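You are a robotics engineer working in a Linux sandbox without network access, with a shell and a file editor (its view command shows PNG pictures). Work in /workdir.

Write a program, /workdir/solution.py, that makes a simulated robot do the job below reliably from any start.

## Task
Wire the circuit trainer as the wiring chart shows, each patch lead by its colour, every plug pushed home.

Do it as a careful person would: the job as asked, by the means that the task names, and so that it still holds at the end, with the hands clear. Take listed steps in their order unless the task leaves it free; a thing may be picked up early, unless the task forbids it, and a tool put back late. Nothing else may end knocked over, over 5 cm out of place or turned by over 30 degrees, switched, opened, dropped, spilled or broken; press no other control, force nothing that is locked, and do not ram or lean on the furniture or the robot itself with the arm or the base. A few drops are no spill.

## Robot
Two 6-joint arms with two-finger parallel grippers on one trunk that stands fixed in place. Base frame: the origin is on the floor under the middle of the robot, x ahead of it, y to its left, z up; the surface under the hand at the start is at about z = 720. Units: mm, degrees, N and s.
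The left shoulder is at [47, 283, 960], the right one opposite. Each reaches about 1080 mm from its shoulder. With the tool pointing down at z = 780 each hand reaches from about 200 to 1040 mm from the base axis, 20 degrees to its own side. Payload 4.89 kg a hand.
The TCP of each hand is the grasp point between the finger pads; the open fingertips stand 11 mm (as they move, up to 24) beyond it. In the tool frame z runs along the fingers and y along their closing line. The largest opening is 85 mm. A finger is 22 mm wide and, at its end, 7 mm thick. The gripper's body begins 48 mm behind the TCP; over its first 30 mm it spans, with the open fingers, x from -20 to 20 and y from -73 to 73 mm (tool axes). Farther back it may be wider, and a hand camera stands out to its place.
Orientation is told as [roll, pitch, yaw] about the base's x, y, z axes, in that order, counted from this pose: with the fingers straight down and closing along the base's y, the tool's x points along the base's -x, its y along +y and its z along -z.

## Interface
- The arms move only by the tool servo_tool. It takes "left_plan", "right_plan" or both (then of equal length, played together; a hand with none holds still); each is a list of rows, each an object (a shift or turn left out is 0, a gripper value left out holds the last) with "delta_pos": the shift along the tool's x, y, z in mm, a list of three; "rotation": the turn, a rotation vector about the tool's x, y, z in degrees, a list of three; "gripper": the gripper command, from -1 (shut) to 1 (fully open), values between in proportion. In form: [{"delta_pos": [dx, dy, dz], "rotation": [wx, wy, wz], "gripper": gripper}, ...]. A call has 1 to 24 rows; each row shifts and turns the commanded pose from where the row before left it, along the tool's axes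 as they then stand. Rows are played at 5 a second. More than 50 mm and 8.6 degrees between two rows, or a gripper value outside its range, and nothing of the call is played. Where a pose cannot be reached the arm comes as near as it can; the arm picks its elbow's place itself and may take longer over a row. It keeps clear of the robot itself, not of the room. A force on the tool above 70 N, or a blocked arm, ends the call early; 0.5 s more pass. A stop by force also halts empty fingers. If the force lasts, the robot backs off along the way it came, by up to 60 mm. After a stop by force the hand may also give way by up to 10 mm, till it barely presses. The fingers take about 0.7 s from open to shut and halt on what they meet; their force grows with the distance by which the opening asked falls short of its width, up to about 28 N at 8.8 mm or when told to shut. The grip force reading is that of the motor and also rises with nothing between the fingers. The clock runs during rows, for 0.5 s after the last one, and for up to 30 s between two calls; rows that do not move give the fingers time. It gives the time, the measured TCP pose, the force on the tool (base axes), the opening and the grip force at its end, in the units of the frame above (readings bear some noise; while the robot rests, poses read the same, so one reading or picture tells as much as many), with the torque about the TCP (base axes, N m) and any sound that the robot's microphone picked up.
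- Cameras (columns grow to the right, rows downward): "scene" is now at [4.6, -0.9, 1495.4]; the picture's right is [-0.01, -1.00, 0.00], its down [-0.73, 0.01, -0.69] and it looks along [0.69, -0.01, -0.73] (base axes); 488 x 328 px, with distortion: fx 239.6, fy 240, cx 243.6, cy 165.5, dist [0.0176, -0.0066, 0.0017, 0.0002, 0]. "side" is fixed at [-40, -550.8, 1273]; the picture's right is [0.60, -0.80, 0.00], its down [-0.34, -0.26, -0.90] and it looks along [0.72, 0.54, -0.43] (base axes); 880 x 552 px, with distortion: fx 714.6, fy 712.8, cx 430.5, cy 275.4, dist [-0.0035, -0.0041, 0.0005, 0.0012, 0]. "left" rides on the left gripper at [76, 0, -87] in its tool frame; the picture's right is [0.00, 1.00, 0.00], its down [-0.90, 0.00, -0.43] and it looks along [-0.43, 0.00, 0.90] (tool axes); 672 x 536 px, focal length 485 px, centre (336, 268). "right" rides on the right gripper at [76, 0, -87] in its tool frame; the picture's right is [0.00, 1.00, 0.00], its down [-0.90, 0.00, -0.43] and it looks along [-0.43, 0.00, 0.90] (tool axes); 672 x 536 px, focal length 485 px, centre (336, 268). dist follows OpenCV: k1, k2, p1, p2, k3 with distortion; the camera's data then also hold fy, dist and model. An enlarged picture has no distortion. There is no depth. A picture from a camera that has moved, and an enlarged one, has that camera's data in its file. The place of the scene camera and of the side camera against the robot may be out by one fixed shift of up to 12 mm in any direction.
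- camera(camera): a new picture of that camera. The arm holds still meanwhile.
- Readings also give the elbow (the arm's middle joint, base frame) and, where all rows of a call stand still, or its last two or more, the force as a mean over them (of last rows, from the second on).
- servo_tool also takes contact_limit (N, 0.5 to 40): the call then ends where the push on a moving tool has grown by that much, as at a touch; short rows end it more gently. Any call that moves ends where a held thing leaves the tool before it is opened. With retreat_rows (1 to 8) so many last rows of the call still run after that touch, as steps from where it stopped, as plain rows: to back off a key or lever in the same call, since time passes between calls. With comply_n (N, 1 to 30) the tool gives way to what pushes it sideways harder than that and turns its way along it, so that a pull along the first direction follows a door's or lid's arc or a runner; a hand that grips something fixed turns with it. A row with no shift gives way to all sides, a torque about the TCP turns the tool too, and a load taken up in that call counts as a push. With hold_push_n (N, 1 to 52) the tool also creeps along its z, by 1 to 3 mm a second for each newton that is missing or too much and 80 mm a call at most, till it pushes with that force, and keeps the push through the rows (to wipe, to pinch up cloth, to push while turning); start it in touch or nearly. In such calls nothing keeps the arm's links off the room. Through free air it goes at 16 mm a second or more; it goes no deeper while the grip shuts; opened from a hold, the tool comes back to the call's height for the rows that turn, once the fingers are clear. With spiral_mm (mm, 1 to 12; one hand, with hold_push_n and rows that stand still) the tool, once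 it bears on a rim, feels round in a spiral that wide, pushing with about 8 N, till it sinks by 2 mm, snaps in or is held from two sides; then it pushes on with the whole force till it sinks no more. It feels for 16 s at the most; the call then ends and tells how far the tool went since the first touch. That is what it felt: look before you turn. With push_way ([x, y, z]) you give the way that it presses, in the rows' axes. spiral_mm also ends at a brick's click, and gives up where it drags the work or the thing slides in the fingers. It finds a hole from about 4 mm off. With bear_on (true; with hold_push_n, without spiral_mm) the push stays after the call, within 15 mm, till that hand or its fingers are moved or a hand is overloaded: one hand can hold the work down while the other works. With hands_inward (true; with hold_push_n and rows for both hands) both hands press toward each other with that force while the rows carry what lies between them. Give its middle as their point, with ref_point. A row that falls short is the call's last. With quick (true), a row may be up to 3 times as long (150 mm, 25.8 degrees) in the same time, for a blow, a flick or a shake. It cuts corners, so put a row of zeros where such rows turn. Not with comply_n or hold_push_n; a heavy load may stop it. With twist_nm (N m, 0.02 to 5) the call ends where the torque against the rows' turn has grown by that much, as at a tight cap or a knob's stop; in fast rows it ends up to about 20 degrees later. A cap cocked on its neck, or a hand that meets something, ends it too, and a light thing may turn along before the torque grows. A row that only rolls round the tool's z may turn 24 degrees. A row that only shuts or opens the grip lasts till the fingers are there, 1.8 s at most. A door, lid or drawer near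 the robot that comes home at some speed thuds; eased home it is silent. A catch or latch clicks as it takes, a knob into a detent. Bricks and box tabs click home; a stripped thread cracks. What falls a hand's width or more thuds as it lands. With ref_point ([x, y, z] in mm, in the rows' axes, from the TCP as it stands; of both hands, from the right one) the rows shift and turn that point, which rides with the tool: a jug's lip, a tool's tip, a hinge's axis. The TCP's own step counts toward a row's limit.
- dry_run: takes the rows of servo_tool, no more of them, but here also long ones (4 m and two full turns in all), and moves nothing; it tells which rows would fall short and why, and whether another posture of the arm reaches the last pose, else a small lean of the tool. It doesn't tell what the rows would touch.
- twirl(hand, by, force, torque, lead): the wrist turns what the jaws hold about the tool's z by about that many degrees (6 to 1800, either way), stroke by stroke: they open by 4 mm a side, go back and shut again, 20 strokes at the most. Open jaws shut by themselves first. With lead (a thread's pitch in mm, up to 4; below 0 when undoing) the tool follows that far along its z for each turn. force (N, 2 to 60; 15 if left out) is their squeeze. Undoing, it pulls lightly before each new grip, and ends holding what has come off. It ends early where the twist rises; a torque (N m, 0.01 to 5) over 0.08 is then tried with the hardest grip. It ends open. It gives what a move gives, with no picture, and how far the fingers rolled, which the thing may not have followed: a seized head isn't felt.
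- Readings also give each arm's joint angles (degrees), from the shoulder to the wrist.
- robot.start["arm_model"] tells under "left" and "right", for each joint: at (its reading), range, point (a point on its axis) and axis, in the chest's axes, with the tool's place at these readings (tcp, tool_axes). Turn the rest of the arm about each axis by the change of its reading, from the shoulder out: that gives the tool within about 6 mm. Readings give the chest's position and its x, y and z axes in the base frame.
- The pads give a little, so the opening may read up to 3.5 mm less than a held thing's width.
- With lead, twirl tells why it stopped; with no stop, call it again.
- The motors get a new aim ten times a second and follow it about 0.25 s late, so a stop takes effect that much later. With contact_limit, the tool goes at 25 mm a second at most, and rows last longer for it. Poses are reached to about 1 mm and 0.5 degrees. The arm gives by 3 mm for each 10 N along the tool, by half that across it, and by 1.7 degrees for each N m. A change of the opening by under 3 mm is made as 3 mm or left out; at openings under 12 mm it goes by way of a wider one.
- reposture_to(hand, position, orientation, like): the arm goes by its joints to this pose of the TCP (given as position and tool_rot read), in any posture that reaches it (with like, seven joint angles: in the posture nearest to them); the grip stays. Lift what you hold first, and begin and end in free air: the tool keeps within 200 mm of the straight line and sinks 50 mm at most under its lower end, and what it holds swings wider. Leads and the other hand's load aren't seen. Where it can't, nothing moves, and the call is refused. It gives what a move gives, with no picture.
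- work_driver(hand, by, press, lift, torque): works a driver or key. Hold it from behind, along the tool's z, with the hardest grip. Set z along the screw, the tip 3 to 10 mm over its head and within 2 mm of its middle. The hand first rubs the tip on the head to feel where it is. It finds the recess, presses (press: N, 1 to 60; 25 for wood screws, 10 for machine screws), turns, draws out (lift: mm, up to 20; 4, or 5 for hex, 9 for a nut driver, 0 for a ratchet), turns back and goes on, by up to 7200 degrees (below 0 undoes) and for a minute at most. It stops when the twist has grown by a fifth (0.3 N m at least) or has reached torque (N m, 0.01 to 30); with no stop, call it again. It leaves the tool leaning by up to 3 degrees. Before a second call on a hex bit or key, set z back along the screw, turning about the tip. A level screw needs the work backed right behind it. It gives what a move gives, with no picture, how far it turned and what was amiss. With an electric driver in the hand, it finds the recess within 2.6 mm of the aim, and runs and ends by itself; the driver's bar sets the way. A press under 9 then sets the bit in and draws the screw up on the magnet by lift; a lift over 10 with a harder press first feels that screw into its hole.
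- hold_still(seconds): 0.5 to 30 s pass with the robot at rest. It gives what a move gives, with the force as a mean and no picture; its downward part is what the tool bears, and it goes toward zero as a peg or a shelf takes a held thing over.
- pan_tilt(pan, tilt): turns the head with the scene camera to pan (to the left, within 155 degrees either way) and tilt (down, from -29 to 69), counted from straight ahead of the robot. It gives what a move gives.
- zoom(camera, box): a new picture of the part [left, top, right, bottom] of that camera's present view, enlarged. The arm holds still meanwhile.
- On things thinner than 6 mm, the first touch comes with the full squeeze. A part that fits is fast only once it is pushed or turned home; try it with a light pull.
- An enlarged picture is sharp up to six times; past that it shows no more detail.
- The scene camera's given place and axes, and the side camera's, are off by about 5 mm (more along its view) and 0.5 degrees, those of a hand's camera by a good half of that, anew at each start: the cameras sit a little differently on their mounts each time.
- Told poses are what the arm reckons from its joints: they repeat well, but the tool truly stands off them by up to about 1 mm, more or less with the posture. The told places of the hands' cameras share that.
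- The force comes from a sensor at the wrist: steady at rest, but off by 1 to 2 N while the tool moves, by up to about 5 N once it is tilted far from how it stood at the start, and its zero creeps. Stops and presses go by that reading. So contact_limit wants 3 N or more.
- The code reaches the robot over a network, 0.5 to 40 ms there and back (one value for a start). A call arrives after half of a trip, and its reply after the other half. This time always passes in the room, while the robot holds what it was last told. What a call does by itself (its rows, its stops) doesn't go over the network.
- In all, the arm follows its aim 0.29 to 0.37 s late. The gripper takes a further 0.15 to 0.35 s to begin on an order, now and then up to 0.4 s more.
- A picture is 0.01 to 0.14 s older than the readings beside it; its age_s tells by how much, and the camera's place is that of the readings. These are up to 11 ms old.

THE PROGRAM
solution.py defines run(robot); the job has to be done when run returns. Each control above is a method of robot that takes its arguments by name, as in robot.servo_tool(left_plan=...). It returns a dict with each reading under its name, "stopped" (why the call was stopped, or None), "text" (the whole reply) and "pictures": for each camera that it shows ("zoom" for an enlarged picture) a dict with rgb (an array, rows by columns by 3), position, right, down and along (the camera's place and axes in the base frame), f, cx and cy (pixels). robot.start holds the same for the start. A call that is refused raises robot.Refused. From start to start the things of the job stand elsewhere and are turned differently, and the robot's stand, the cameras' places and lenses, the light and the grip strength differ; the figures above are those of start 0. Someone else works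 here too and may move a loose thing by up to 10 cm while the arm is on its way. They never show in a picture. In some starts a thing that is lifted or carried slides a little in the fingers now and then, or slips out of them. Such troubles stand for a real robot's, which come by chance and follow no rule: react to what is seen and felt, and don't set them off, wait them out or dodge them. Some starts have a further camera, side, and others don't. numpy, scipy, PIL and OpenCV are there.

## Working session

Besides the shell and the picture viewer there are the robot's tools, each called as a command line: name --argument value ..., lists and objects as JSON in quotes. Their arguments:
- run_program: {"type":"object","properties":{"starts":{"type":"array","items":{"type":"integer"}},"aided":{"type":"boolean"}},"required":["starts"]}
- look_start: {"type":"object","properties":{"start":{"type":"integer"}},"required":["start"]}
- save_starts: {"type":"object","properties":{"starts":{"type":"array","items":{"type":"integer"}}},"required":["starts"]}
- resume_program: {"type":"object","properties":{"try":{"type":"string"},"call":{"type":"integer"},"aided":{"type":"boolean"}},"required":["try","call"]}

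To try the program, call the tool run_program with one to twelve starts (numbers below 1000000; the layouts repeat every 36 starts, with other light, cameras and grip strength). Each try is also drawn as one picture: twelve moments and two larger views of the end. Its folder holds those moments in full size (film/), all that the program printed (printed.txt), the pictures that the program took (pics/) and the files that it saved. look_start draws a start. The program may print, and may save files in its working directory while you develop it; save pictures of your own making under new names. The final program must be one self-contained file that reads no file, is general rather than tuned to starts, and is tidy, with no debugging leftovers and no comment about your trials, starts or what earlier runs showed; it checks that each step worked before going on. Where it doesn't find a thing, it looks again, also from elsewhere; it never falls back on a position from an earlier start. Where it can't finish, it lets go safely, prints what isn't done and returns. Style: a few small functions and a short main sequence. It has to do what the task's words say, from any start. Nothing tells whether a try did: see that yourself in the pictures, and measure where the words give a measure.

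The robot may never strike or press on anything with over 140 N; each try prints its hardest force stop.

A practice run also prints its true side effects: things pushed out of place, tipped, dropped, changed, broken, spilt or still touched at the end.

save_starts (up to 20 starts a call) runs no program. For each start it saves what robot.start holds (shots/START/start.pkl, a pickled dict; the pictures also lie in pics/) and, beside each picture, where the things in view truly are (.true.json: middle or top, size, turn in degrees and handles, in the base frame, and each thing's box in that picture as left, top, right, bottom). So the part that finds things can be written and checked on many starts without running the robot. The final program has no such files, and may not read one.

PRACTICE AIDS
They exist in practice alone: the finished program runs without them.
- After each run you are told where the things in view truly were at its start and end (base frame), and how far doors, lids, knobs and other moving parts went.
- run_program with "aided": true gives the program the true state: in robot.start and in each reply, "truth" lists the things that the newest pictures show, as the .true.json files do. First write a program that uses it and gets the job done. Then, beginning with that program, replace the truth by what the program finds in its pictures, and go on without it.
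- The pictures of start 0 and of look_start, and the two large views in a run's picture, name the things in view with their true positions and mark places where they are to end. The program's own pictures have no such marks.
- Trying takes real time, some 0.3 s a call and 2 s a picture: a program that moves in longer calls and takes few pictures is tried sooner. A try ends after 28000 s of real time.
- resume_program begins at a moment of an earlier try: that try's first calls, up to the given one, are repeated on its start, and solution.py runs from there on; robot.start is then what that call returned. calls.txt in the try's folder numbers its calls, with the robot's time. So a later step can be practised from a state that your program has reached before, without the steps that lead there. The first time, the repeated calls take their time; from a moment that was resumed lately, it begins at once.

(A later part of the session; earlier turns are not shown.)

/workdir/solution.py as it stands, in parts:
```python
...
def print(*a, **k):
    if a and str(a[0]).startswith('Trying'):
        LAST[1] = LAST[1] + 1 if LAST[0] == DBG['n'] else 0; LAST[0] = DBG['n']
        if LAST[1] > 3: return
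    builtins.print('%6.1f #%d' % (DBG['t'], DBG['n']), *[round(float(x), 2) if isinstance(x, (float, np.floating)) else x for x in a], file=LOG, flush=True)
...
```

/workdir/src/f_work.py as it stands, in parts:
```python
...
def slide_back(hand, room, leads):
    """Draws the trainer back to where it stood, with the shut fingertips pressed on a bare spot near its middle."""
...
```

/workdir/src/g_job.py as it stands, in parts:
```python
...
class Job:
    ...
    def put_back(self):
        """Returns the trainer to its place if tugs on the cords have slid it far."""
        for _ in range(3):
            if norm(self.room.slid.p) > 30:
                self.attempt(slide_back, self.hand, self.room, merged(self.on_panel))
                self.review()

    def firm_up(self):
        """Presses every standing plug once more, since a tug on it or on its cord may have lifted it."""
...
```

```bash
cd /workdir && cat src/g_job.py
```

```text
# ---------------------------------------------------------------- the job

# A plan without a terminal only moves its plug into the open. The anchor is the lead's other end.
Plan = namedtuple("Plan", "cost hand plug grasp terminal anchor")

# Where to look for plugs, in the kit's frame.
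REGIONS = [(60, 290), (60, -290), (-120, 260), (-120, -260), (-80, 0), (130, 110), (130, -110),
           (200, 340), (200, -340), (20, 480), (20, -480), (-280, 0)]


def merged(leads, but=None):
    return np.concatenate([np.zeros((1, 3))] + [points for colour, points in leads.items() if colour != but])


class Job:
    """The state of the work: what is wired, where loose plugs were last seen and what has been tried."""

    def __init__(self, robot):
        self.robot, self.hands = robot, [Hand(robot, side) for side in SIDE]
        self.hand, self.room, self.wiring, self.on_panel, self.home = self.hands[0], None, {}, {}, set()
        self.last_seen, self.failed, self.just_felt = {}, [], set()
        self.moves, self.lost, self.sweeps, self.presses = Counter(), Counter(), Counter(), Counter()

    def get_ready(self):
        for hand in self.hands:
            hand.move(hand.rest)
        self.room = find_room(self.robot)
        for hand in self.hands:
            self.switch_to(hand)
            calibrate(hand, self.room)
        self.wiring = read_chart(self.hand, self.room)
        self.review()

    def switch_to(self, hand):
        if hand is not self.hand:
            self.hand.park(self.room)
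        self.hand, self.room.kit = hand, hand.kit or self.room.kit

    def at_terminal(self, step, name, *arguments):
        """Does a step at a terminal with the hand at work or, if its arm would stretch too far or finds no way, with the other."""
        over = stack([Pose(self.room.socket(name) + height * UP, TOOL_DOWN) for height in (PAD_END, CARRY_HEIGHT)])
        spare, best = sorted(self.hands, key=lambda hand: (min(*hand.arm.solve(over)[1], 8), hand is self.hand))
        self.switch_to(best)
        try:
            return step(best, self.room, name, *arguments)
        except NoWay:
            self.switch_to(spare)
            return step(spare, self.room, name, *arguments)

    def ends(self, colour=None):
        return {name for lead, ends in self.wiring.items() for name in ends if colour in (None, lead)}

    def wanted(self, colour=None):
        """The terminals that still lack their plug."""
        return self.ends(colour) - self.room.plugged

    def follow_trainer(self, views):
        """Finds where the trainer now stands, since a tug on a cord can slide it."""
        room = self.room
        for reach in ((14, 14, 3), (112, 112, 42)):
            found = [find_panel(view, room.panel, reach) for view in views]
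            places = [place_of(sighting[0]) for sighting in found if sighting]
            if len(places) > 1:
                panel = standing_at(np.median(places, 0), room.kit.p[2])
                if norm(panel.world(SOCKETS) - room.panel.world(SOCKETS)).max() > 0.5:
                    room.slid = Pose(room.kit.local(panel.p[None])[0], room.kit.R.T @ panel.R)
                return
        if not any(seen_sockets(view, room.panel) for view in views):
            raise Trouble("the trainer is not where it was")

    def check_panel(self, hand, viewpoints):
        """Looks at how the cords lie over the panel and which plugs stand in it; a doubtful one is to be felt for."""
        self.switch_to(hand)
        room = self.room
        views = hand.survey(room, room.panel.point([-5, 0, 0]), 370, 4, viewpoints)
        if len(views) < 3:
            raise Trouble("the panel could not be looked at")
        self.follow_trainer(views)
        room.prints = room.prints or printed_places(views, room)
        self.on_panel = lead_points(views, room, room.panel.point([-50, 0, 0]), 190, 150, step=3.0)
        for colour, name in ((colour, name) for colour in COLOURS for name in self.wiring[colour]):
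            filled, plug = standing_plug(views, room, colour, name)
            offset = plug.centre - room.socket(name) - PLUG_HALF * UP
            stands = filled > 0.85 and plug.score > 0.62 and norm(offset[:2]) < 2.5 and offset[2] < PIN_LENGTH - 1.5
            if stands and self.presses[name] < 2:
                room.plugged.add(name)
            if (filled < 0.5 or stands and offset[2] > 4.5) and name not in self.just_felt:
                self.home.discard(name)

    def review(self):
        """Checks the panel, from elsewhere if need be; unless that works, the job cannot go on."""
        for viewpoints, hand in product((VIEWPOINTS, FURTHER_VIEWPOINTS), [self.hand] + self.hands):
            if not self.attempt(self.check_panel, hand, viewpoints):
                return
        raise Trouble("the panel can no longer be seen")

    def covering(self, colour, name):
        """The points of other leads that lie over a terminal. On a disc of its own colour a cord only shows at the rim."""
        socket, ink = self.room.socket(name), TERMINAL_INKS[TERMINALS.index(name)]
        return np.concatenate([points[(norm((points - socket)[:, :2]) < 7 + 7 * (lead == ink)) & (points[:, 2] < socket[2] + 45)]
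                               for lead, points in self.on_panel.items() if lead != colour])

    def failures(self, plug):
        return [plan for plan in self.failed if norm(plan.plug.centre - plug.centre) < 12]

    def doubt(self, plan):
        """The cost of a plan's likeness to those that failed, of a plug that hardly showed and of a risky grasp."""
        again = [1 + alike(plan.grasp, old.grasp, 181) + 5 * alike(plan.grasp, old.grasp, 25) for old in self.failures(plan.plug)]
        return sum(again) + 15 * max(0.55 - plan.plug.score, 0) + 1.5 * max(plan.grasp.cost - 7, 0)

    def loose_plugs(self, views, colour, spot):
        """A lead's loose plugs in these views; a faint one no longer counts where taking it has failed."""
        plugs = [plug for plug in find_plugs(views, self.room, colour, spot, 170)
                 if plug.score > min(0.3 + 0.12 * len(self.failures(plug)), 0.5)][:len(self.wanted(colour))]
        if plugs and plugs[0].score > 0.5:
            self.last_seen[colour] = np.mean([plug.centre for plug in plugs], 0)
        return plugs

    def hovers(self, hand, colour, held, axes, terminal):
        return hovers(hand, self.room, held, axes, terminal, merged(self.on_panel, colour), self.wanted())

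    def workable(self, plan, colour):
        """Whether the hand has a clear way to the plan's grasp, and on to its terminal."""
        hand, grasp, room, above = plan.hand, plan.grasp, self.room, self.room.kit.p[2] + CARRY_HEIGHT
        probes, held, ready = hand_points(grasp.opening), plan.plug.within(grasp.pose), grasp.pose.back(50)
        closing_in = stretch(ready, grasp.pose, 6)
        path = room.clearance(hand.arm, closing_in, probes).min() > 0.6 and hand.route(room, ready, above=above, probes=probes)
        if not path:
            return False
        if plan.terminal and not any(hand.route(room, pose, grasp.pose.shifted(35 * UP), above, np.r_[probes, held.surface])
                                     for _, pose in self.hovers(hand, colour, held, grasp.pose.R, plan.terminal)[:3]):
            return False
        self.switch_to(hand)
        return hand.reaches(stack([path, grasp.pose]))

    def seating_plans(self, colour, plug, anchor, leads):
        for hand in self.hands:
            across = 0.01 * max(-SIDE[hand.side] * plug.centre[1], 0) + (hand is not self.hand)
            for grasp, terminal in product(seating_grasps(hand, self.room, plug, leads), self.wanted(colour)):
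                far = 0.03 * max(norm(self.room.socket(terminal) - anchor) - 200, 0) * (len(self.wanted(colour)) > 1)
                refused = 6 * self.presses[terminal] * (norm(self.room.socket(terminal) - plug.centre) < 35)
                for cost, _ in self.hovers(hand, colour, plug.within(grasp.pose), grasp.pose.R, terminal)[:1]:
                    yield Plan(grasp.cost + cost + far + across + refused, hand, plug, grasp, terminal, anchor)

    def best_plan(self, views, colour, plugs):
        """The cheapest way to go on with a lead: setting a plug in, or moving it into the open. None if there is none."""
        room, plans = self.room, []
        seated = [room.socket(name) for name in self.ends(colour) & room.plugged]
        for plug in plugs:
            others = [other for other in plugs if other is not plug]
            anchor = (seated + [other.centre for other in others] + [plug.centre])[0]
            points = lead_points(views, room, plug.centre, 120, 110, plugs)
            leads = np.concatenate([merged(points)] + [other.surface for other in others])
            plans += self.seating_plans(colour, plug, anchor, leads)
            plans += [Plan(grasp.cost + 8 + 2.5 * self.moves[colour], self.hand, plug, grasp, None, anchor)
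                      for grasp in moving_grasps(self.hand, room, plug, points[colour], leads)]
        plans.sort(key=lambda plan: plan.cost + self.doubt(plan))
        return next((plan for plan in plans if self.workable(plan, colour)), None)

    def search(self, colour):
        """Looks for a lead's loose plugs, first where they were last seen, until there is a plan for one."""
        room, spots = self.room, [self.room.kit.point([x, y, BOARD_Z]) for x, y in REGIONS]
        if colour in self.last_seen:
            spots = sorted(spots + [self.last_seen[colour]], key=lambda spot: norm(spot - self.last_seen[colour]))
        count, viewpoints = (6, DICE.permutation(VIEWPOINTS + FURTHER_VIEWPOINTS)) if self.lost[colour] else (4, VIEWPOINTS)
        for spot in spots:
            self.switch_to(self.hands[int(room.kit.local(spot[None])[0, 1] < 0)])
            views = self.hand.survey(room, spot, 310, count, viewpoints)
            if len(views) < 3:
                continue
            for other in set(COLOURS) - set(self.last_seen) - {colour}:
                self.loose_plugs(views, other, spot)
            plugs = self.loose_plugs(views, colour, spot)
            plan = self.best_plan(views, colour, plugs)
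            if plugs and not (plan and plan.plug.score > 0.6 and norm(plan.plug.centre - spot) < 130):
                for plug in [plan.plug] if plan else plugs:
                    views += self.hand.survey(room, plug.centre, 240, 3, FURTHER_VIEWPOINTS)
                middle = np.mean([plug.centre for plug in plugs], 0)
                plan = self.best_plan(views, colour, self.loose_plugs(views, colour, middle))
            if plan:
                return plan, views
        self.lost[colour] += 1
        raise Lost("no loose %s plug could be found and reached" % colour)

    def seat(self, colour, plan, held):
        """Carries a held plug over its socket, sets it in and lets go."""
        hand, room, above = self.hand, self.room, self.room.kit.p[2] + CARRY_HEIGHT
        poses = [pose for _, pose in self.hovers(hand, colour, held, hand.aim.R, plan.terminal)]
        carry(hand, room, poses, above, plan.anchor)
        set_in(hand, room, find_in_hand(hand, room, colour, held), plan.terminal)
        room.plugged.add(plan.terminal)
        self.moves[colour] = self.presses[plan.terminal] = 0
        let_go(hand, 22.0)

    def move_aside(self, colour, plan, held, views):
        """Lays a held plug in the open, where it is easy to take again."""
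        room, slack = self.room, plan.grasp.slack
        below = (underside(room, plan.plug) if slack < 45 else -UP) @ plan.grasp.pose.R
        leads = lead_points(views, room, room.kit.point([-90, 250 * SIDE[views[0].side], BOARD_Z]), 130, 35, step=3.5)
        leads = np.r_[merged(leads, colour), merged(self.on_panel, colour)]
        poses = resting_poses(self.hand, room, held, below, plan.anchor, 210 - slack / 2, leads, 2 * self.moves[colour])
        self.moves[colour] += 1
        lay_down(self.hand, room, poses, slack, plan.anchor)

    def carry_out(self, colour, plan, views):
        """Takes a plug and seats it; if that is not the plan, or fails, lays it in the open."""
        self.failed.append(plan)
        self.just_felt.clear()
        held = take(self.hand, self.room, colour, plan.plug, plan.grasp)
        other_end = self.home & self.ends(colour)
        self.home -= other_end  # it has to be pressed again if the carrying goes wrong
        try:
            if plan.terminal and held.score:
                self.seat(colour, plan, held)
        finally:
            if self.hand.holds:
                self.move_aside(colour, plan, held, views)
            here = self.hand.pose.point(held.centre)
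            drawn = unit(plan.anchor - here) * min(norm(plan.anchor - here), 240)
            self.last_seen[colour] = here + drawn * (plan.terminal in self.room.plugged)
        self.home |= other_end
        self.failed.pop()

    def unpressed(self, colour):
        return self.ends(colour) & self.room.plugged - self.home

    def advance(self, colour):
        """One step with a lead: its sockets are cleared of cords, or a plug is set in and pressed home."""
        for name in self.wanted(colour):
            cord = self.covering(colour, name)
            if len(cord) > 2 and self.sweeps[name] < 3:
                self.sweeps[name] += 1
                return self.at_terminal(sweep_aside, name, cord, merged(self.on_panel, colour), 2 * (self.sweeps[name] - 1))
        for _ in range(3):
            if not self.unpressed(colour):
                self.carry_out(colour, *self.search(colour))
        for name in self.unpressed(colour):
            self.press(colour, name)

    def press(self, colour, name):
        """Presses a plug home. One that is gone, or has twice refused, counts as loose again."""
        level = self.at_terminal(press_home, name, merged(self.on_panel, colour))
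        proud = level - np.median(self.hand.home_levels)
        self.presses[name] = self.presses[name] + 1 if proud >= HOME_PLAY else 0
        if -2.2 < proud < HOME_PLAY:
            self.hand.home_levels.append(level)
            self.just_felt.add(name)
            return self.home.add(name)
        if proud < 0 or self.presses[name] >= 2:
            self.room.plugged.remove(name)
            self.last_seen[colour], self.sweeps[name] = self.room.socket(name), 0
        raise Trouble("the plug did not go home in socket " + name)

    def get_clear(self):
        """Lowers and lets go of whatever is held, and lifts the hand away."""
        hand, top = self.hand, self.room.kit.p[2] + CARRY_HEIGHT
        if hand.holds:
            way = stretch(hand.aim, hand.aim.shifted(-250 * UP), 5)
            free = np.cumprod(self.room.clearance(hand.arm, way, hand.probes) > 4) > 0
            if free.any():
                hand.follow(way.pick(free), contact_limit=4)
        hand.grip(22.0 if hand.holds else hand.opening)
        if hand.aim.p[2] < top:
            hand.move(hand.aim.back(35), step=10, contact_limit=GUARD)
        hand.withdraw(self.room)
        hand.get_free(self.room)

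    def attempt(self, step, *arguments):
        """Tries a step; gives what went wrong, or None."""
        try:
            step(*arguments)
        except (Trouble, self.robot.Refused) as trouble:
            print("Trying again:", trouble)
            self.get_clear()
            return trouble
        return None

    def wire(self):
        """Works on lead after lead, and comes back to those that are not done."""
        for colour in 2 * self.inner_first():
            for _ in range(7):
                if self.ends(colour) <= self.home:
                    break
                trouble = self.attempt(self.advance, colour)
                self.review()
                if isinstance(trouble, Lost):
                    break

    def put_back(self):
        """Returns the trainer to its place if tugs on the cords have slid it far."""
        for _ in range(3):
            if norm(self.room.slid.p) > 30:
                self.attempt(slide_back, self.hand, self.room, merged(self.on_panel))
                self.review()

    def firm_up(self):
        """Presses every standing plug once more, since a tug on it or on its cord may have lifted it."""
        if any(self.presses.values()):
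            self.presses.clear()
            self.review()
        for colour in COLOURS:
            for name in self.ends(colour) & self.room.plugged:
                self.home.discard(name)
                self.attempt(self.press, colour, name)
        self.review()

    def inner_first(self):
        """The leads from the middle of the panel outwards, so that no cord is strung across an empty socket."""
        return sorted(COLOURS, key=lambda colour: sum(abs(SOCKETS[TERMINALS.index(name), 1]) for name in self.wiring[colour]))

    def finish(self):
        """Takes the hand away and tells what is not done."""
        if self.room:
            self.attempt(self.hand.park, self.room)
        if not self.wiring:
            print("Not done: no lead is wired.")
        elif self.ends() - self.home:
            print("Not done: no plug is home in", ", ".join(sorted(self.ends() - self.home)))
        else:
            print("All leads are wired.")


def run(robot):
    job = Job(robot)
    try:
        job.get_ready()
        for _ in range(3):
            if job.ends() - job.home:
                job.wire()
                job.put_back()
                job.firm_up()
    except (Trouble, robot.Refused) as trouble:
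        print("Giving up:", trouble)
    job.finish()
```

```bash
cd /workdir && cat src/f_work.py
```

```text
# ---------------------------------------------------------------- handling one plug

# Where a pin is tried round a socket's middle: in the plane of the pads, in which its place is less sure, and across.
PECKS = sorted(((0.8 + 1.3 * (along + across / 2), 0.95 * across) for across in range(-2, 3) for along in range(-5, 6)),
               key=lambda peck: np.hypot((peck[0] - 0.6) / 2.4, peck[1]))[:29]


def look_again(hand, room, colour, plug, stiffness, slides=(0,)):
    """A plug's pose in one enlarged picture, with no score if its colour is wrong; it may have slid along itself by so much."""
    view, best = hand.close_up(plug.centre + 7 * plug.pin, 80), None
    for slide in slides:
        centre, pin, share = fit_body([view], room, colour, plug.centre + slide * plug.pin, plug.pin, (5, 4, 3, 2, 1.5, 1), stiffness)
        if best is None or share > best.score + 0.15:
            best = Plug(centre, pin, square_to(plug.boot, pin), share)
        if best.score > 0.45:
            break
    body = (best.surface + best.centre) / 2
    foreign = max(np.mean(view.sample(tint(view, other), body) > 0.5) for other in set(COLOURS) - {colour, "black"})
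    return best if foreign < 0.6 else best._replace(score=0.0)


def find_in_hand(hand, room, colour, held):
    """Where a held plug now sits. It may slide along itself, but it stays flat between the pads."""
    closing = np.array([0.0, 1.0, 0.0])
    held = held._replace(centre=held.centre * (1 - closing), pin=square_to(held.pin, closing))
    ways = np.kron(np.eye(2), hand.pose.R @ np.c_[np.cross(closing, held.pin), closing, held.pin])
    stiffness = ways @ np.diag([0.8, 0.3, 0.02, 1.0, 0.8, 0.1]) @ ways.T
    seen = look_again(hand, room, colour, held.out_of(hand.pose), stiffness, (0, 6, -6, 13))
    return seen.within(hand.pose) if seen.score > 0.35 else held


def twist(hand, room, plug):
    """Turns a held plug about its axis to either side and back, as far as the hand has room."""
    for sense in (1, -1):
        turns = turn(np.outer(np.arange(0, 65, 8), sense * plug.pin))
        path = Pose(plug.centre + turns @ (hand.aim.p - plug.centre), turns @ hand.aim.R)
        free = np.flatnonzero(np.cumprod(room.clearance(hand.arm, path, hand_points(13.0)) > 2))
        if len(free) > 1:
            hand.follow(path.pick(np.r_[free[1:], free[::-1]]))


def pull_out(hand, room, plug):
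    """Draws a standing plug out of its hole, too gently to lift the kit; tells whether it sat so tight that it had to be twisted."""
    unloaded, start, pull, tight = hand.force, hand.pose, 0.0, False
    for _ in range(14):
        if pull > 7:
            tight = True
            twist(hand, room, plug)
        hand.move(hand.aim.shifted(np.clip(((hand.force - unloaded) @ plug.pin - 16) / 3.3, -5, 0) * plug.pin))
        pull = (hand.force - unloaded) @ plug.pin
        if (start.p - hand.pose.p) @ plug.pin > PIN_LENGTH:
            break
    if pull > 5 or not hand.holds:
        hand.grip(22.0)
        raise Trouble("the plug still sits tight")
    return tight


def close_in(hand, pose, on_ground):
    """Brings the open fingers to a grasp; for a cord on the ground they go on till they touch, and stay in touch as they shut."""
    ready, end = pose.back(10), pose.shifted(-10 * on_ground * UP)
    if hand.follow(stack([stretch(hand.aim, ready, 10), stretch(ready, pose, 2), stretch(pose, end, 1.5)]), contact_limit=6):
        if (pose.p - hand.pose.p) @ pose.R[:, 2] > 3.5:
            raise Trouble("the fingers met something on their way to the plug")
        hand.move(hand.pose.shifted((-0.3 - hand.opening / 2 * abs(pose.R[2, 1]) if on_ground else 0.5) * UP))


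def take(hand, room, colour, plug, grasp):
    """Grips and lifts a plug; gives its pose in the tool's frame, with no score if it may have turned in the fingers."""
    hand.grip(grasp.opening)
    hand.go(hand.way(room, [grasp.pose.back(50)], room.kit.p[2] + CARRY_HEIGHT))
    pose = grasp.pose
    if not grasp.slack:
        seen = look_again(hand, room, colour, plug, 0.5)
        if seen.score < 0.15:
            raise Trouble("the plug is not where it was seen")
        if seen.score > 0.4:
            change = swing(plug.pin, seen.pin)
            pose, plug = Pose(seen.centre + change @ (pose.p - plug.centre), change @ pose.R), seen
            pose = pose.shifted(UP * np.clip(0.8 - room.clearance(hand.arm, stack([pose]), hand.probes)[0], 0, 2))
    close_in(hand, pose, grasp.slack > 0 and room.lies_flat(pose.point([0, 0, PAD_END])))
    hand.grip(0.0)
    if not (0.6 < hand.width < 8 if grasp.slack else 11.5 < hand.width < 14.2):
        hand.grip(grasp.opening)
        raise Trouble("the fingers did not close on the plug")
    held, top = plug.within(hand.pose), hand.aim.p[2] + 35
    hand.load = held.surface
    if plug.pin[2] < -0.9 and not grasp.slack and pull_out(hand, room, plug):
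        held = held._replace(score=0.0)
    hand.carefully(hand.aim.shifted((top - hand.aim.p[2]) * UP), 7)
    return held


def let_go(hand, opening):
    hand.grip(opening)
    hand.carefully(hand.aim.back(35), 10)


def unhook(hand, room, anchor):
    """Frees a cord that has caught on the trainer's devices, by drawing it up from behind them."""
    middle = room.panel.local(np.array([anchor, hand.aim.p]))[:, 1].mean()
    places = room.panel.world([[x, middle, z] for x in (105, 70, 35) for z in (170, 130)])
    reaching = swing(hand.aim.R[:, 2], unit([1, 0, -1.2])) @ hand.aim.R
    hand.tow(hand.way(room, [Pose(place, axes) for place in places for axes in (reaching, hand.aim.R, TOOL_DOWN)]), 6)
    spread = norm((hand.aim.p - anchor)[:2])
    hand.rise(room, anchor[2] + np.sqrt(max((CORD_LENGTH - 30) ** 2 - spread ** 2, 0)), 4)


def carry(hand, room, poses, above, anchor, slack=0.0):
    """Carries what is held to the first of these poses that the hand has a clear way to, without dragging the trainer."""
    try:
        hand.tow(hand.way(room, poses, above), 4.5)
    except Trouble as trouble:
        if not hand.holds:
            raise
        if slack < 60 and not isinstance(trouble, NoWay):
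            unhook(hand, room, anchor)
        hand.tow(hand.way(room, poses), 5)


def lay_down(hand, room, poses, slack, anchor):
    """Lays what the hand holds down at one of these poses."""
    carry(hand, room, [pose.shifted(25 * UP) for pose in poses[:30]], room.kit.p[2] + max(90, 40 + slack), anchor, slack)
    hand.move(hand.aim.shifted(-25 * UP), step=3, contact_limit=5)
    let_go(hand, 28.0)
    hand.withdraw(room)


def set_in(hand, room, held, terminal):
    """Lowers a held plug's pin into a socket; where it lands beside the hole, it is tried again close by."""
    touch = Pose(room.socket(terminal) - hand.aim.R @ held.tip, hand.aim.R)
    ways, height = np.array([np.cross(touch.R[:, 1], UP), touch.R[:, 1]]), 6.0
    hand.go(stretch(hand.aim, touch.shifted(height * UP), 8), contact_limit=GUARD)
    for peck in PECKS:
        over = touch.shifted(peck @ ways + height * UP)
        hand.go(stack([over]))
        hand.follow(stack([over, stretch(over, over.shifted(-22 * UP), 1.0)]), contact_limit=5)
        if hand.pose.p[2] < touch.p[2] - 2:
            hand.move(hand.aim.shifted(-14 * UP), step=1.2, contact_limit=16)
        depth = touch.p[2] - hand.pose.p[2]
        if depth > 5.5:
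            return
        height = 4 + max(-depth, 0)
        hand.move(hand.aim.shifted((height + depth) * UP))
    hand.move(hand.aim.shifted(30 * UP), step=10)
    raise Trouble("the pin did not find socket " + terminal)


def fingertips_over(hand, room, poses, costs, height):
    """Shuts the fingers above all cords and brings them that high over the cheapest pose in reach; gives that pose."""
    hand.rise(room, room.kit.p[2] + CARRY_HEIGHT)
    hand.grip(0.0)
    goals = [poses.pick(index).shifted(height * UP) for index in np.argsort(costs) if np.isfinite(costs[index])]
    path = hand.way(room, goals, poses.p[0, 2] + height)
    hand.go(path, contact_limit=GUARD)
    return path.pick(-1).shifted(-height * UP)


def touch_top(hand, home):
    """Lowers the shut fingertips until they just touch a plug; gives how far it stands out."""
    near = home.shifted(min(hand.aim.p[2] - home.p[2], 13) * UP)
    hand.follow(stack([stretch(hand.aim, near, 3), stretch(near, home.shifted(-4 * UP), 1.0)]), contact_limit=4)
    return hand.pose.p[2] - home.p[2]


def feels_soft(hand, home):
    """Leans the shut fingertips lightly on a plug; tells whether a cord gives way between them."""
    touch = touch_top(hand, home)
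    hand.move(hand.aim.shifted(-5 * UP), step=1.0, rest=1)
    return 0.6 < hand.pose.p[2] - home.p[2] < touch - 0.6


def wipe_top(hand, room, way):
    """Wipes a cord off the plug that the fingertips lean on, from the side that has more room."""
    end = hand.aim.shifted((hand.pose.p[2] - hand.aim.p[2]) * UP)
    starts = stack([end.shifted(30 * way), end.shifted(-30 * way)])
    start = starts.pick(np.argmax(room.kit_distance(starts.world(hand.probes)).min(1)))
    corners = [end.shifted(8 * UP), start.shifted(8 * UP), start, end]
    hand.move(corners[0])
    if hand.follow(stack([stretch(a, b, 3) for a, b in zip(corners, corners[1:])]), contact_limit=3.5):
        hand.move(hand.aim.shifted(8 * UP))


def press_home(hand, room, terminal, leads):
    """Presses a plug down with the shut fingertips, ever harder, until it is home; gives how far it still stands out.

    A cord on its top is wiped off first. The hand gives way to any push from the side, which would jam the pin.
    """
    top = room.socket(terminal) + (2 * PLUG_HALF + PAD_END - 0.3) * UP
    poses = Pose(np.tile(top, (len(AZIMUTHS), 1)), spin(AZIMUTHS) @ TOOL_DOWN)
    home = fingertips_over(hand, room, poses, 0.02 * turning(poses.R, hand.aim.R) + tangle(poses, 0.0, leads), 24)
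    unloaded, ways = hand.force, list(unit([[1, 1, 0], [1, 0, 0], [0, 1, 0]]) @ home.R.T)
    while feels_soft(hand, home) and ways:
        wipe_top(hand, room, ways.pop())
    for _ in range(12):
        push, aside, proud = (hand.force - unloaded)[2], (hand.force - unloaded) * (1 - UP), hand.pose.p[2] - top[2]
        at_bottom = proud < HOME_PLAY and push > 18 + 14 * max(proud, 0)
        if at_bottom or push > 45 and norm(aside) < 3 or proud < -3:
            break
        hand.move(hand.aim.shifted(0.2 * aside - np.clip((50 - push) / 3.3, 0, 3) * UP), step=2.5, rest=1)
    hand.move(hand.pose.shifted(2 * UP), step=8, rest=1)
    proud = touch_top(hand, home)
    hand.move(home.shifted(45 * UP), step=15)
    return proud


def sweep_aside(hand, room, terminal, cord, leads, chance):
    """Pushes a cord that lies over a socket aside with the shut fingertips."""
    socket, axes = room.socket(terminal), spin(AZIMUTHS) @ TOOL_DOWN
    ways, offset = axes[:, :, 0], cord.mean(0) - socket
    starts = Pose(socket + (PAD_END + 1.3) * UP - 20 * ways, axes)
    gaps = [room.clearance(hand.arm, starts.shifted(length * ways), hand_points(13.0)) for length in (0, 15, 30, 45)]
    costs = tangle(starts, 0.0, leads) - 0.5 * ways @ offset + chance * DICE.random(len(ways))
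    start = fingertips_over(hand, room, starts, np.where(np.min(gaps, 0) > 0.5, costs, np.inf), 55)
    hand.move(start, step=4, contact_limit=4)
    hand.move(hand.aim.shifted(45 * start.R[:, 0]), step=4, contact_limit=3.5)
    hand.move(hand.aim.shifted(3 * UP - 5 * start.R[:, 0]))
    hand.withdraw(room)


def slide_back(hand, room, leads):
    """Draws the trainer back to where it stood, with the shut fingertips pressed on a bare spot near its middle."""
    spots = grid([-40, -20, 0], np.arange(-30, 31, 10), AZIMUTHS)
    poses = Pose(room.panel.world(spots * [1, 1, 0] + PAD_END * UP), spin(spots[:, 2]) @ TOOL_DOWN)
    way = room.kit.p - room.panel.p
    free = (room.clearance(hand.arm, poses.shifted(10 * UP), hand_points(13.0)) > 8) & (hand.arm.solve(poses.shifted(way))[1] > 4)
    costs = tangle(poses, 0.0, leads) + 0.1 * np.abs(np.cross(poses.p - room.panel.p, unit(way))[:, 2])
    costs += 0.005 * turning(poses.R, hand.aim.R) - 0.02 * (poses.p - room.panel.p) @ unit(way)
    if abs(touch_top(hand, fingertips_over(hand, room, poses, np.where(free, costs, np.inf), 55))) > 2:
        raise Trouble("the fingertips did not reach the bare panel")
    hand.move(hand.aim.shifted(-10 * UP), step=2)
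    hand.move(hand.aim.shifted(way), step=3)
    hand.move(hand.pose.shifted(10 * UP), step=5)
    hand.withdraw(room)
```

```bash
cd /workdir && python3 - <<'EOF'
import re
f=open('src/f_work.py').read()
i=f.index('\n\ndef slide_back(')
open('src/f_work.py','w').write(f[:i])
g=open('src/g_job.py').read()
i=g.index('    def put_back(self):'); j=g.index('    def firm_up(self):')
g=g[:i]+g[j:]
g=g.replace("                job.put_back()\n","")
open('src/g_job.py','w').write(g)
EOF
diff -r dev/src_v9 src; cat src/*.py > solution.py; python3 -m py_compile solution.py && wc solution.py
python3 - <<'EOF'
import ast
src=open('/workdir/solution.py').read()
t=ast.parse(src)
defs=set(); uses=set()
for n in ast.walk(t):
    if isinstance(n,(ast.FunctionDef,ast.ClassDef)): defs.add(n.name)
    if isinstance(n,ast.Name) and isinstance(n.ctx,ast.Load): uses.add(n.id)
    if isinstance(n,ast.Attribute): uses.add(n.attr)
for n in t.body:
    if isinstance(n,ast.Assign):
        for x in ast.walk(n.targets[0]):
            if isinstance(x,ast.Name): defs.add(x.id)
    if isinstance(n,(ast.Import,ast.ImportFrom)):
        for a in n.names: defs.add(a.asname or a.name)
print('unused',defs-uses)
EOF
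grep -n "open(\|pickle\|imwrite\|truth\|np.load\|np.save\|print(" solution.py; cat dev/sum.sh dev/mk.sh
```

```text
diff -r dev/src_v9/a_base.py src/a_base.py
54c54
< HOME_PLAY = 1.2  # how far a plug that is home may seem to stand out
---
> HOME_PLAY = 0.9  # how much higher than the others a plug that is home may seem
diff -r dev/src_v9/b_hand.py src/b_hand.py
9a10
>         self.home_levels = [0.3]  # how far plugs that are home seem to stand out to this hand
diff -r dev/src_v9/g_job.py src/g_job.py
244c244,245
<         proud = self.at_terminal(press_home, name, merged(self.on_panel, colour))
---
>         level = self.at_terminal(press_home, name, merged(self.on_panel, colour))
>         proud = level - np.median(self.hand.home_levels)
246a248
>             self.hand.home_levels.append(level)
 1712 10994 89198 solution.py
unused {'run', '__init__'}
1659:            print("Trying again:", trouble)
1695:            print("Not done: no lead is wired.")
1697:            print("Not done: no plug is home in", ", ".join(sorted(self.ends() - self.home)))
1699:            print("All leads are wired.")
1711:        print("Giving up:", trouble)
#!/bin/bash
for d in /workdir/runs/$1_*; do f=$d/dbg.txt; echo "${d##*start}: $(grep -c Trying $f) retries; $(grep -o 'All leads.*\|Not done.*' $f) $(grep -c thud $f) thuds, $(grep -c 'left the tool; the' $f) slips, $(grep -c UNHOOK $f) unhooks, $(grep -c HELD $f) held, $(grep -c 'laid at' $f) laid; $(grep PANEL $f | tail -1 | grep -o 'slid.*'); pecks $(grep 'set in' $f | awk '{printf "%s ", $7}')"; done
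cat /workdir/runs/$1_*/dbg.txt | grep Trying | cut -d: -f2 | cut -c1-70 | sort | uniq -c
#!/bin/bash
cd /workdir; cat src/*.py dev/dbg.py $1 > solution.py; python -m py_compile solution.py && python -m pyflakes solution.py 2>/dev/null | head
```

```bash
cd /workdir && cat src/a_base.py src/b_hand.py
```

```text
"""Wires the circuit trainer as its wiring chart shows.

The hand cameras are calibrated on the trainer's sockets and the chart is read. Then, plug by
plug: find it from several views, take it so that it can be stood upright, set its pin into
the socket and press it home from above. A plug that lies too awkwardly for that is first
drawn into the open by its cord. Lengths are in mm, angles in degrees, forces in N.
"""
from collections import Counter, namedtuple
from functools import lru_cache
from itertools import combinations, product

import cv2
import numpy as np
from scipy import ndimage
from scipy.optimize import least_squares
from scipy.sparse.csgraph import dijkstra
from scipy.spatial import ConvexHull, cKDTree
from scipy.spatial.transform import Rotation

UP = np.array([0.0, 0.0, 1.0])
SIDE = {"left": 1, "right": -1}

# The kit's frame: origin in the middle of the panel's face, x towards the devices, y to the left.
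# The trainer stands loose on its board; the panel's frame, which is the kit's at first, slides with it.
TERMINALS = ("L", "95", "97", "13", "A1", "N", "96", "98", "14", "A2")
TERMINAL_INKS = ("red", "black", "black", "green", "yellow", "blue", "black", "black", "green", "yellow")
SOCKETS = np.array([[x, y, 0.0] for x in (-18, -62) for y in (125, 55, 5, -60, -125)])
SOCKET_RADIUS = 8.5
TABLE_Z, PANEL_HEIGHT, BOARD_Z = 720.0, 53.0, -44.0
BOARD_BOXES = np.array([
    [[-900, -1200, -90], [900, 1200, -PANEL_HEIGHT]],  # table
    [[-220, -370, -90], [110, 370, BOARD_Z]],          # board
    [[40, 175, -90], [70, 355, -26]],                  # racks
    [[40, -355, -90], [70, -175, -26]]])
TRAINER_BOXES = np.array([
    [[-90, -160, -90], [90, 160, 0]],        # case
    [[21, 8, -9], [80, 59, 53]],             # relay
    [[21, -151, -9], [82, -99, 53]],         # contactor
    [[37, 112, -9], [63, 138, 17]],          # lamp
    [[34, -76, -9], [66, -42, 18]]], float)  # start button
SURROUNDINGS = np.array([
    [[125, -1200, 600], [900, 1200, 1200]],          # wall shelves
    [[415, -1200, -90], [900, 1200, 1200]]], float)  # wall

# The chart's frame: origin in the middle of the card's lower edge, x into the card, z up along it.
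CHART_RINGS = np.array([[0.0, y, z] for z in (194, 105) for y in (151, 62, -3, -85, -168)])
CHART_BOX = np.array([[-3.0, -213, -10], [40, 213, 305]])
CHART_LEAN = 30.0
COLOURS = ("red", "black", "yellow", "blue")

# A plug, measured from the middle of its body along its axis; the cord leaves sideways by a boot.
PLUG_RADIUS, PLUG_HALF, PIN_LENGTH = 6.5, 17.0, 14.0
BOOT_AT, BOOT_END, CORD_LENGTH = 7.0, 17.0, 350.0
HOME_PLAY = 0.9  # how much higher than the others a plug that is home may seem

# The hand, in the tool's frame.
PAD_HALF, PAD_END = 11.0, 24.4
CAMERA_AT = np.array([76.0, 0.0, -87.0])
CAMERA_AXES = np.array([[0.0, -0.9033, -0.429], [1.0, 0.0, 0.0], [0.0, -0.429, 0.9033]])
TOOL_DOWN = np.diag([-1.0, 1.0, -1.0])
GUARD = 12.0          # the push at which a careful move stops
CARRY_HEIGHT = 115.0  # of the hand over the panel
CLEAR_HEIGHT = 180.0  # at which the fingers are above all cords

# Where a survey looks from: the camera's lean towards the robot and towards its own side.
VIEWPOINTS = ((27, 0), (6, 25), (-13, 0), (6, -25), (0, 0), (30, -28), (30, 28), (42, 0), (15, 12), (15, -12))
FURTHER_VIEWPOINTS = ((30, 28), (0, 0), (-18, 22), (30, -28), (-18, -22), (0, 40), (42, 0), (0, -40), (-28, 0))


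class Trouble(Exception):
    """A step did not work."""


class NoWay(Trouble):
    """A hand cannot get to where it is wanted."""


class Lost(Trouble):
    """None of a lead's loose plugs can be found and reached."""


# ---------------------------------------------------------------- geometry

def unit(v):
    v = np.asarray(v, float)
    return v / np.maximum(np.linalg.norm(v, axis=-1, keepdims=True), 1e-9)


def dot(a, b):
    return np.sum(a * b, axis=-1)


def norm(v):
    return np.linalg.norm(v, axis=-1)


def between(a, b):
    return np.degrees(np.arctan2(norm(np.cross(a, b)), dot(a, b)))


def wrap(angle):
    return (angle + 180.0) % 360.0 - 180.0


def turn(vector):
    return Rotation.from_rotvec(vector, degrees=True).as_matrix()


def spin(angle):
    return turn(np.multiply.outer(angle, UP))


def square_to(v, axis):
    return unit(v - axis * dot(v, axis)[..., None])


def swing(a, b, most=180.0):
    """The shortest turn that takes direction a to direction b, or only so much of it."""
    return turn(unit(np.cross(a, b)) * np.minimum(between(a, b), most)[..., None])


def around(axis, count):
    """Evenly spread directions square to an axis."""
    first = square_to(np.eye(3)[np.argmin(np.abs(axis))], axis)
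    angle = np.linspace(0, 2 * np.pi, count, endpoint=False)[:, None]
    return first * np.cos(angle) + np.cross(axis, first) * np.sin(angle)


def grid(*ranges):
    return np.stack(np.meshgrid(*ranges, indexing="ij"), -1).reshape(-1, len(ranges))


def box_distance(points, box):
    over = np.abs(points - box.mean(0).astype(points.dtype)) - ((box[1] - box[0]) / 2).astype(points.dtype)
    x, y, z = np.moveaxis(over, -1, 0)
    outside = np.sqrt(np.maximum(x, 0) ** 2 + np.maximum(y, 0) ** 2 + np.maximum(z, 0) ** 2)
    return outside + np.minimum(np.maximum(np.maximum(x, y), z), 0)


class Pose(namedtuple("Pose", "p R")):
    """A place and its axes, or a stack of them."""

    def world(self, points):
        return self.p[..., None, :] + np.asarray(points, float) @ np.swapaxes(self.R, -1, -2)

    def point(self, point):
        return self.p + self.R @ np.asarray(point, float)

    def local(self, points):
        return (points - self.p[..., None, :]) @ self.R

    def shifted(self, by):
        return Pose(self.p + by, self.R)

    def back(self, by):
        return Pose(self.p - by * self.R[..., 2], self.R)

    def pick(self, index):
        return Pose(self.p[index], self.R[index])


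def stack(poses):
    return Pose(np.concatenate([pose.p.reshape(-1, 3) for pose in poses]),
                np.concatenate([pose.R.reshape(-1, 3, 3) for pose in poses]))


def stretch(start, goal, step, laps=0):
    """Poses on the straight way to a goal; the tool rolls the short way, or by so many laps more."""
    swung = Rotation.from_matrix(swing(start.R[:, 2], goal.R[:, 2])).as_rotvec(degrees=True)
    rest = (turn(swung) @ start.R).T @ goal.R
    roll = np.degrees(np.arctan2(rest[1, 0], rest[0, 0])) + 360 * laps
    count = int(max(1, np.ceil(norm(goal.p - start.p) / step), np.ceil(np.hypot(norm(swung), roll) / 8)))
    share = np.arange(1, count + 1) / count
    return Pose(start.p + np.outer(share, goal.p - start.p), turn(np.outer(share, swung)) @ start.R @ spin(share * roll))


def halved(path):
    """The poses of a path after its first, and those half-way between them."""
    turns = Rotation.from_matrix(path.R[1:] @ np.swapaxes(path.R[:-1], 1, 2)).as_rotvec(degrees=True)
    return stack([path.pick(slice(1, None)), Pose((path.p[1:] + path.p[:-1]) / 2, turn(turns / 2) @ path.R[:-1])])


def remounted(camera, mount):
    return Pose(camera.point(mount[:3]), camera.R @ turn(mount[3:]))


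# ---------------------------------------------------------------- the arm and what it must keep clear of

class Arm:
    """Closed-form kinematics of one arm, in the posture that it starts in."""

    def __init__(self, start, side):
        model, used = start["arm_model"][side], [0, 1, 3, 4, 5, 6]
        chest = np.array(start["chest position"])
        point, axis = np.array(model["point"])[used] + chest, np.array(model["axis"])[used]
        tool = Pose(np.array(model["tcp"]) + chest, np.array(model["tool_axes"]).T)
        self.base, across = point[0], axis[1]
        self.hand_length = (tool.p - point[4]) @ tool.R[:, 2]
        wrist = tool.point([0, 0, -self.hand_length])
        links = np.array([point[2] - point[1], point[3] - point[2], wrist - point[4]])
        self.upper, self.fore, self.link = norm(np.cross(links, across))
        self.offset = (wrist - self.base) @ across
        self.sign = np.sign([axis[0, 2], 1, axis[2] @ across, axis[3] @ across,
                             axis[4] @ np.cross(across, UP), axis[5] @ tool.R[:, 2]])
        self.range = np.array(model["range"])[used]
        self.zero = np.array(model["at"])[used] - self.sign * self.angles(stack([tool]))[0][0]

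    def angles(self, poses):
        tool = poses.R[..., 2]
        wrist = poses.p - self.hand_length * tool
        x, y, _ = (wrist - self.base).T
        heading = np.arctan2(y, x) - np.arcsin(np.clip(self.offset / np.hypot(x, y), -1, 1))
        out = np.stack([np.cos(heading), np.sin(heading), 0 * heading], -1)
        across = np.cross(UP, out)
        link = unit(np.cross(tool, across))
        knuckle = wrist - self.link * link
        u, w = dot(knuckle - self.base, out), knuckle[:, 2] - self.base[2]
        bend = np.arccos(np.clip((u * u + w * w - self.upper ** 2 - self.fore ** 2) / (2 * self.upper * self.fore), -1, 1))
        lift = np.arctan2(u, w) - np.arctan2(self.fore * np.sin(bend), self.upper + self.fore * np.cos(bend))
        nod = np.arctan2(dot(link, out), link[:, 2]) - lift - bend
        sway = -np.arccos(np.clip(dot(tool, across), -1, 1))
        roll = np.arctan2(dot(link, poses.R[..., 1]), -dot(link, poses.R[..., 0]))
        spine = [wrist + 110 * tool, wrist + 55 * tool, wrist, wrist + 15 * link, knuckle,
                 knuckle - self.offset / 2 * across, knuckle - self.offset * across]
        return np.degrees(np.stack([heading, lift, bend, nod, sway, roll], -1)), np.stack(spine, 1)

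    def solve(self, poses):
        """Joint angles, their least margin to a limit or a singular posture, and points along the wrist."""
        angles, spine = self.angles(poses)
        middle = self.range.mean(1)
        joints = middle + wrap(self.zero + self.sign * angles - middle)
        to_limit = np.minimum(joints - self.range[:, 0], self.range[:, 1] - joints).min(1)
        to_singular = np.minimum(71 - np.abs(angles[:, 2] - 86), 68 - np.abs(angles[:, 4] + 90))
        return joints, np.minimum(to_limit, to_singular), spine


def hand_boxes(opening):
    """The hand as boxes in the tool's frame, each with the spacing at which it is probed."""
    gap = opening / 2
    end = PAD_END - 57 + np.sqrt(57 ** 2 - (gap - 6.5) ** 2)
    half = [([-PAD_HALF, gap, end - 14], [PAD_HALF, gap + 7, end], 4),
            ([-PAD_HALF, gap, end - 38], [PAD_HALF, gap + 7, end - 14], 12),
            ([-8, gap + 7, end - 38], [8, gap + 13, end - 6], 6),
            ([-15, gap, end - 70], [15, gap + 33, end - 40], 17),
            ([-21, 0, -95], [21, 64 + gap / 3, -52], 25)]
    mirrored = [([a[0], -b[1], a[2]], [b[0], -a[1], b[2]], spacing) for a, b, spacing in half]
    body = [([-58, -19, -130], [100, 19, -80], 25), ([-34, -38, -150], [34, 38, -92], 30)]
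    return [(np.array([a, b], float), spacing) for a, b, spacing in half + mirrored + body]


@lru_cache
def hand_points(opening):
    points = []
    for box, spacing in hand_boxes(opening):
        filled = grid(*[np.linspace(a, b, int(np.ceil((b - a) / spacing)) + 1) for a, b in box.T])
        points.append(filled[box_distance(filled, box) > -0.01])
    return np.concatenate(points)


def hand_distance(poses, opening, points):
    """For each pose and each point, how near the hand comes to the point."""
    local = poses.local(points).astype(np.float32)
    return np.min([box_distance(local, box) for box, _ in hand_boxes(opening)], 0)


class Room:
    """Where the kit, its panel and the chart stand, what is printed on the panel and which sockets hold a plug."""

    def __init__(self, kit, chart):
        self.kit, self.chart, self.prints, self.plugged = kit, chart, {}, set()
        self.slid = Pose(np.zeros(3), np.eye(3))

    @property
    def panel(self):
        return Pose(self.kit.point(self.slid.p), self.kit.R @ self.slid.R)

    def socket(self, name):
        return self.panel.point(SOCKETS[TERMINALS.index(name)])

    def kit_distance(self, points, fixed=BOARD_BOXES, loose=TRAINER_BOXES):
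        """How far points are from these boxes of the kit and of the trainer."""
        on_kit, on_panel = (frame.local(points).astype(np.float32) for frame in (self.kit, self.panel))
        return np.min([box_distance(on_kit, box) for box in fixed] + [box_distance(on_panel, box) for box in loose], 0)

    def ground(self, point):
        """The place on the kit's surface at a point's x and y."""
        column = np.array([[point[0], point[1], z] for z in np.arange(TABLE_Z - 5, TABLE_Z + 130, 0.5)])
        return column[np.argmax(self.kit_distance(column) > 0)]

    def lies_flat(self, point):
        """Whether a cord seen at this point lies on the table, the board or the panel."""
        return point[2] - 7 < self.ground(point)[2] < self.kit.p[2] + 1

    def chart_distance(self, points):
        return box_distance(self.chart.local(points), CHART_BOX)

    def distance(self, points):
        """How far points are from all that must not be hit, with some play at the sides."""
        plugs = [SOCKETS[TERMINALS.index(name)] + [[-6, -6, 0], [6, 6, 2 * PLUG_HALF]] for name in self.plugged]
        play = np.array([[-0.7, -0.7, 0], [0.7, 0.7, 0]])
        fixed, loose = np.array([*BOARD_BOXES, *SURROUNDINGS]) + play, np.array([*TRAINER_BOXES, *plugs]) + play
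        return np.minimum(self.kit_distance(points, fixed, loose), self.chart_distance(points) - 2)

    def clearance(self, arm, poses, probes, play=4.0):
        """For each pose, the gap between these things and the arm with its probes; far below 0 where the joints lack play."""
        _, margin, spine = arm.solve(poses)
        wrist = np.minimum(self.distance(spine) - [45, 48, 65, 65, 70, 60, 70], norm(spine[..., :2]) - 240).min(1)
        gap = np.where(margin > play, wrist, margin - 200)
        gap[gap > 0] = np.minimum(gap[gap > 0], self.distance(poses.pick(gap > 0).world(probes)).min(1))
        return gap


class Hand:
    """Moves one hand and takes its pictures."""

    def __init__(self, robot, side):
        self.robot, self.side, self.arm = robot, side, Arm(robot.start, side)
        self.reply, self.opening, self.load = robot.start, 85.0, np.zeros((0, 3))
        self.mount, self.white, self.kit = np.zeros(6), np.ones(3), None
        self.home_levels = [0.3]  # how far plugs that are home seem to stand out to this hand
        self.aim, self.rest = self.pose, Pose(np.array([400.0, 520.0 * SIDE[side], 1060.0]), TOOL_DOWN)

    @property
    def pose(self):
        turned = Rotation.from_euler("xyz", self.reply[self.side + "_tool_rot"], degrees=True).as_matrix()
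        return Pose(np.array(self.reply[self.side + "_position"], float), turned @ TOOL_DOWN)

    @property
    def force(self):
        return np.array(self.reply[self.side + "_force"], float)

    @property
    def width(self):
        return self.reply[self.side + "_width"]

    @property
    def holds(self):
        return len(self.load) > 0 and self.width > 0.6

    @property
    def probes(self):
        """Points on the hand and on what it holds, in the tool's frame."""
        return np.concatenate([hand_points(max(self.opening, 13.0)), self.load])

    def play(self, rows, **options):
        """Plays rows; tells why they were stopped, or None."""
        for first in range(0, len(rows), 24):
            self.reply = self.robot.servo_tool(**{self.side + "_plan": rows[first:first + 24]}, **options)
            if self.reply["stopped"]:
                self.aim = self.pose
                return self.reply["stopped"]
        return None

    def rows(self, path):
        before = stack([self.aim, path.pick(slice(-1))])
        shifts = np.einsum("nji,nj->ni", before.R, path.p - before.p)
        turns = Rotation.from_matrix(np.swapaxes(before.R, 1, 2) @ path.R).as_rotvec(degrees=True)
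        return [{"delta_pos": shift.tolist(), "rotation": rotation.tolist()} for shift, rotation in zip(shifts, turns)]

    def reaches(self, path):
        """Whether the robot, which also keeps clear of itself, could follow a path."""
        rows = self.rows(path.pick(np.unique(np.linspace(0, len(path.p) - 1, 24).astype(int))))
        return "every row is in reach" in self.robot.dry_run(**{self.side + "_plan": rows})["text"]

    def follow(self, path, rest=0, **options):
        path = stack([stretch(self.aim, path.pick(0), 48), path.pick(slice(1, None))])
        rows, self.aim = self.rows(path), path.pick(-1)
        return self.play(rows + [{}] * rest, **options)

    def move(self, goal, step=40.0, **options):
        return self.follow(stretch(self.aim, goal, step), **options)

    def carefully(self, goal, step):
        stopped = self.move(goal, step, contact_limit=GUARD)
        if stopped:
            raise Trouble("the %s hand was %s" % (self.side, stopped))

    def rise(self, room, height, limit=GUARD):
        """Lifts the hand to that height, or as far as the arm has room and its joints have play; tells whether it was held back."""
        path = stretch(self.aim, self.aim.shifted((height - self.aim.p[2]) * UP), 10)
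        free = np.cumprod(room.clearance(self.arm, path, CAMERA_AT[None], 3) > 0) > 0
        return bool(height > self.aim.p[2] + 1 and free.any() and self.follow(path.pick(free), contact_limit=limit))

    def withdraw(self, room):
        """Lifts the empty hand above all cords, so that it drags none along; it opens a little to shed one that holds it back."""
        for limit in (4, 4, GUARD):
            if self.rise(room, room.kit.p[2] + CLEAR_HEIGHT, limit):
                self.grip(min(self.opening + 16, 85.0))

    def get_free(self, room):
        """Moves the hand a little way out of a place from which no clear way starts."""
        shifts = 60 * unit(grid([-1, 0, 1], [-1, 0, 1], [0, 1]))
        poses = stack([self.aim.shifted(shift) for shift in shifts] + [stretch(self.aim, self.rest, 60).pick(0)])
        if room.clearance(self.arm, stack([self.aim]), self.probes, 2)[0] < 3:
            self.move(poses.pick(np.argmax(room.clearance(self.arm, poses, self.probes))), step=10, contact_limit=GUARD)

    def grip(self, opening):
        self.load = self.load[:0]
        if opening != self.opening:
            self.opening = opening
            self.play([{"gripper": opening / 42.5 - 1}])

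    def route(self, room, goal, start=None, above=0.0, probes=None):
        """A clear path to the goal, or None: straight, or up, across (at least that high) and down."""
        start, probes = start or self.aim, self.probes if probes is None else probes
        at_start, at_goal = room.clearance(self.arm, stack([start, goal]), probes, 0)
        if at_start < -100 or at_goal < 0:
            return None
        margin = np.clip(min(at_start, at_goal) - 1, 0, 10)
        for lift, laps in product((0, 40, 100, 200), (0, 1, -1)):
            top = max(start.p[2], goal.p[2], above) + lift
            a, b = (pose.shifted(UP * (top - pose.p[2]) * (lift + above > 0)) for pose in (start, goal))
            legs = [stretch(start, a, 45), stretch(a, b, 45, laps), stretch(b, goal, 45)]
            path = stack([leg for leg, needed in zip(legs, (norm(a.p - start.p), 1, norm(b.p - goal.p))) if needed])
            if np.abs(np.diff(self.arm.solve(stack([start, path]))[0], axis=0)).max() < 40:
                if room.clearance(self.arm, halved(stack([start, path])), probes, 1).min() > margin:
                    return path
        return None

    def way(self, room, goals, above=0.0):
        """A path to the first of these poses that the hand can get to."""
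        for goal in goals:
            path = self.route(room, goal, above=above)
            if path and self.reaches(path):
                return path
        raise NoWay("there is no clear way for the %s hand" % self.side)

    def go(self, path, **options):
        """Follows a path and comes to rest in free air."""
        stopped = self.follow(path, rest=2, **options)
        self.aim = self.pose
        if stopped or norm(self.aim.p - path.p[-1]) > 15:
            raise Trouble("the %s hand did not arrive (%s)" % (self.side, stopped or "out of reach"))

    def tow(self, path, pull):
        """Follows a path in short pieces, so that a slight pull is told from what tilting does to the force reading."""
        for first in range(0, len(path.p), 4):
            piece = path.pick(slice(first, first + 4))
            self.go(piece, contact_limit=pull + 0.11 * between(piece.R[-1, 2], self.aim.R[2]))

    def park(self, room):
        if norm(self.aim.p - self.rest.p) > 15:
            self.go(self.way(room, [self.rest]))

    def picture(self):
        return View(self.robot.camera(camera=self.side)["pictures"][self.side], self)

    def close_up(self, point, size):
        """An enlarged picture, that many mm wide, of a point in view."""
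        camera = remounted(Pose(self.pose.point(CAMERA_AT), self.pose.R @ CAMERA_AXES), self.mount)
        lens, (x, y, z) = self.robot.start["pictures"][self.side], camera.local(point[None])[0]
        half, extent = lens["f"] * size / z / 2, np.array(lens["rgb"].shape[1::-1])
        middle = np.clip(lens["f"] * np.array([x, y]) / z + [lens["cx"], lens["cy"]], half, extent - half)
        box = np.r_[middle - half, middle + half].round().astype(int).tolist()
        return View(self.robot.zoom(camera=self.side, box=box)["pictures"]["zoom"], self)

    def look(self, room, target, lean, distance, yaws=(0, -25, 25, -50, 50)):
        """A picture of the target from that far, leaning by (towards the robot, to the left) degrees, or None."""
        along = turn([-lean[1], -lean[0], 0]) @ -UP
        if room.kit_distance(target - np.outer(np.arange(20, 200, 5), along)).min() < 0:
            return None
        extras, yaws = grid([0, -30, 40, 90], yaws).T
        level = spin(yaws * SIDE[self.side]) @ TOOL_DOWN
        axes = swing(level @ CAMERA_AXES[:, 2], along) @ level
        goals = Pose(target - np.outer(distance + extras, along) - axes @ CAMERA_AT, axes)
        try:
            self.go(self.way(room, map(goals.pick, np.flatnonzero(room.clearance(self.arm, goals, self.probes) > 25))))
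        except NoWay:
            return None
        return self.picture()

    def survey(self, room, target, distance, count=4, viewpoints=VIEWPOINTS):
        """Pictures of a place from several sides."""
        if self.opening < 85:
            self.withdraw(room)
            self.grip(85.0)
        views, target = [], room.ground(target) + 10 * UP
        for back, aside in viewpoints:
            view = len(views) < count and self.look(room, target, (back, aside * SIDE[self.side]), distance)
            views += [view] if view else []
        return views
```

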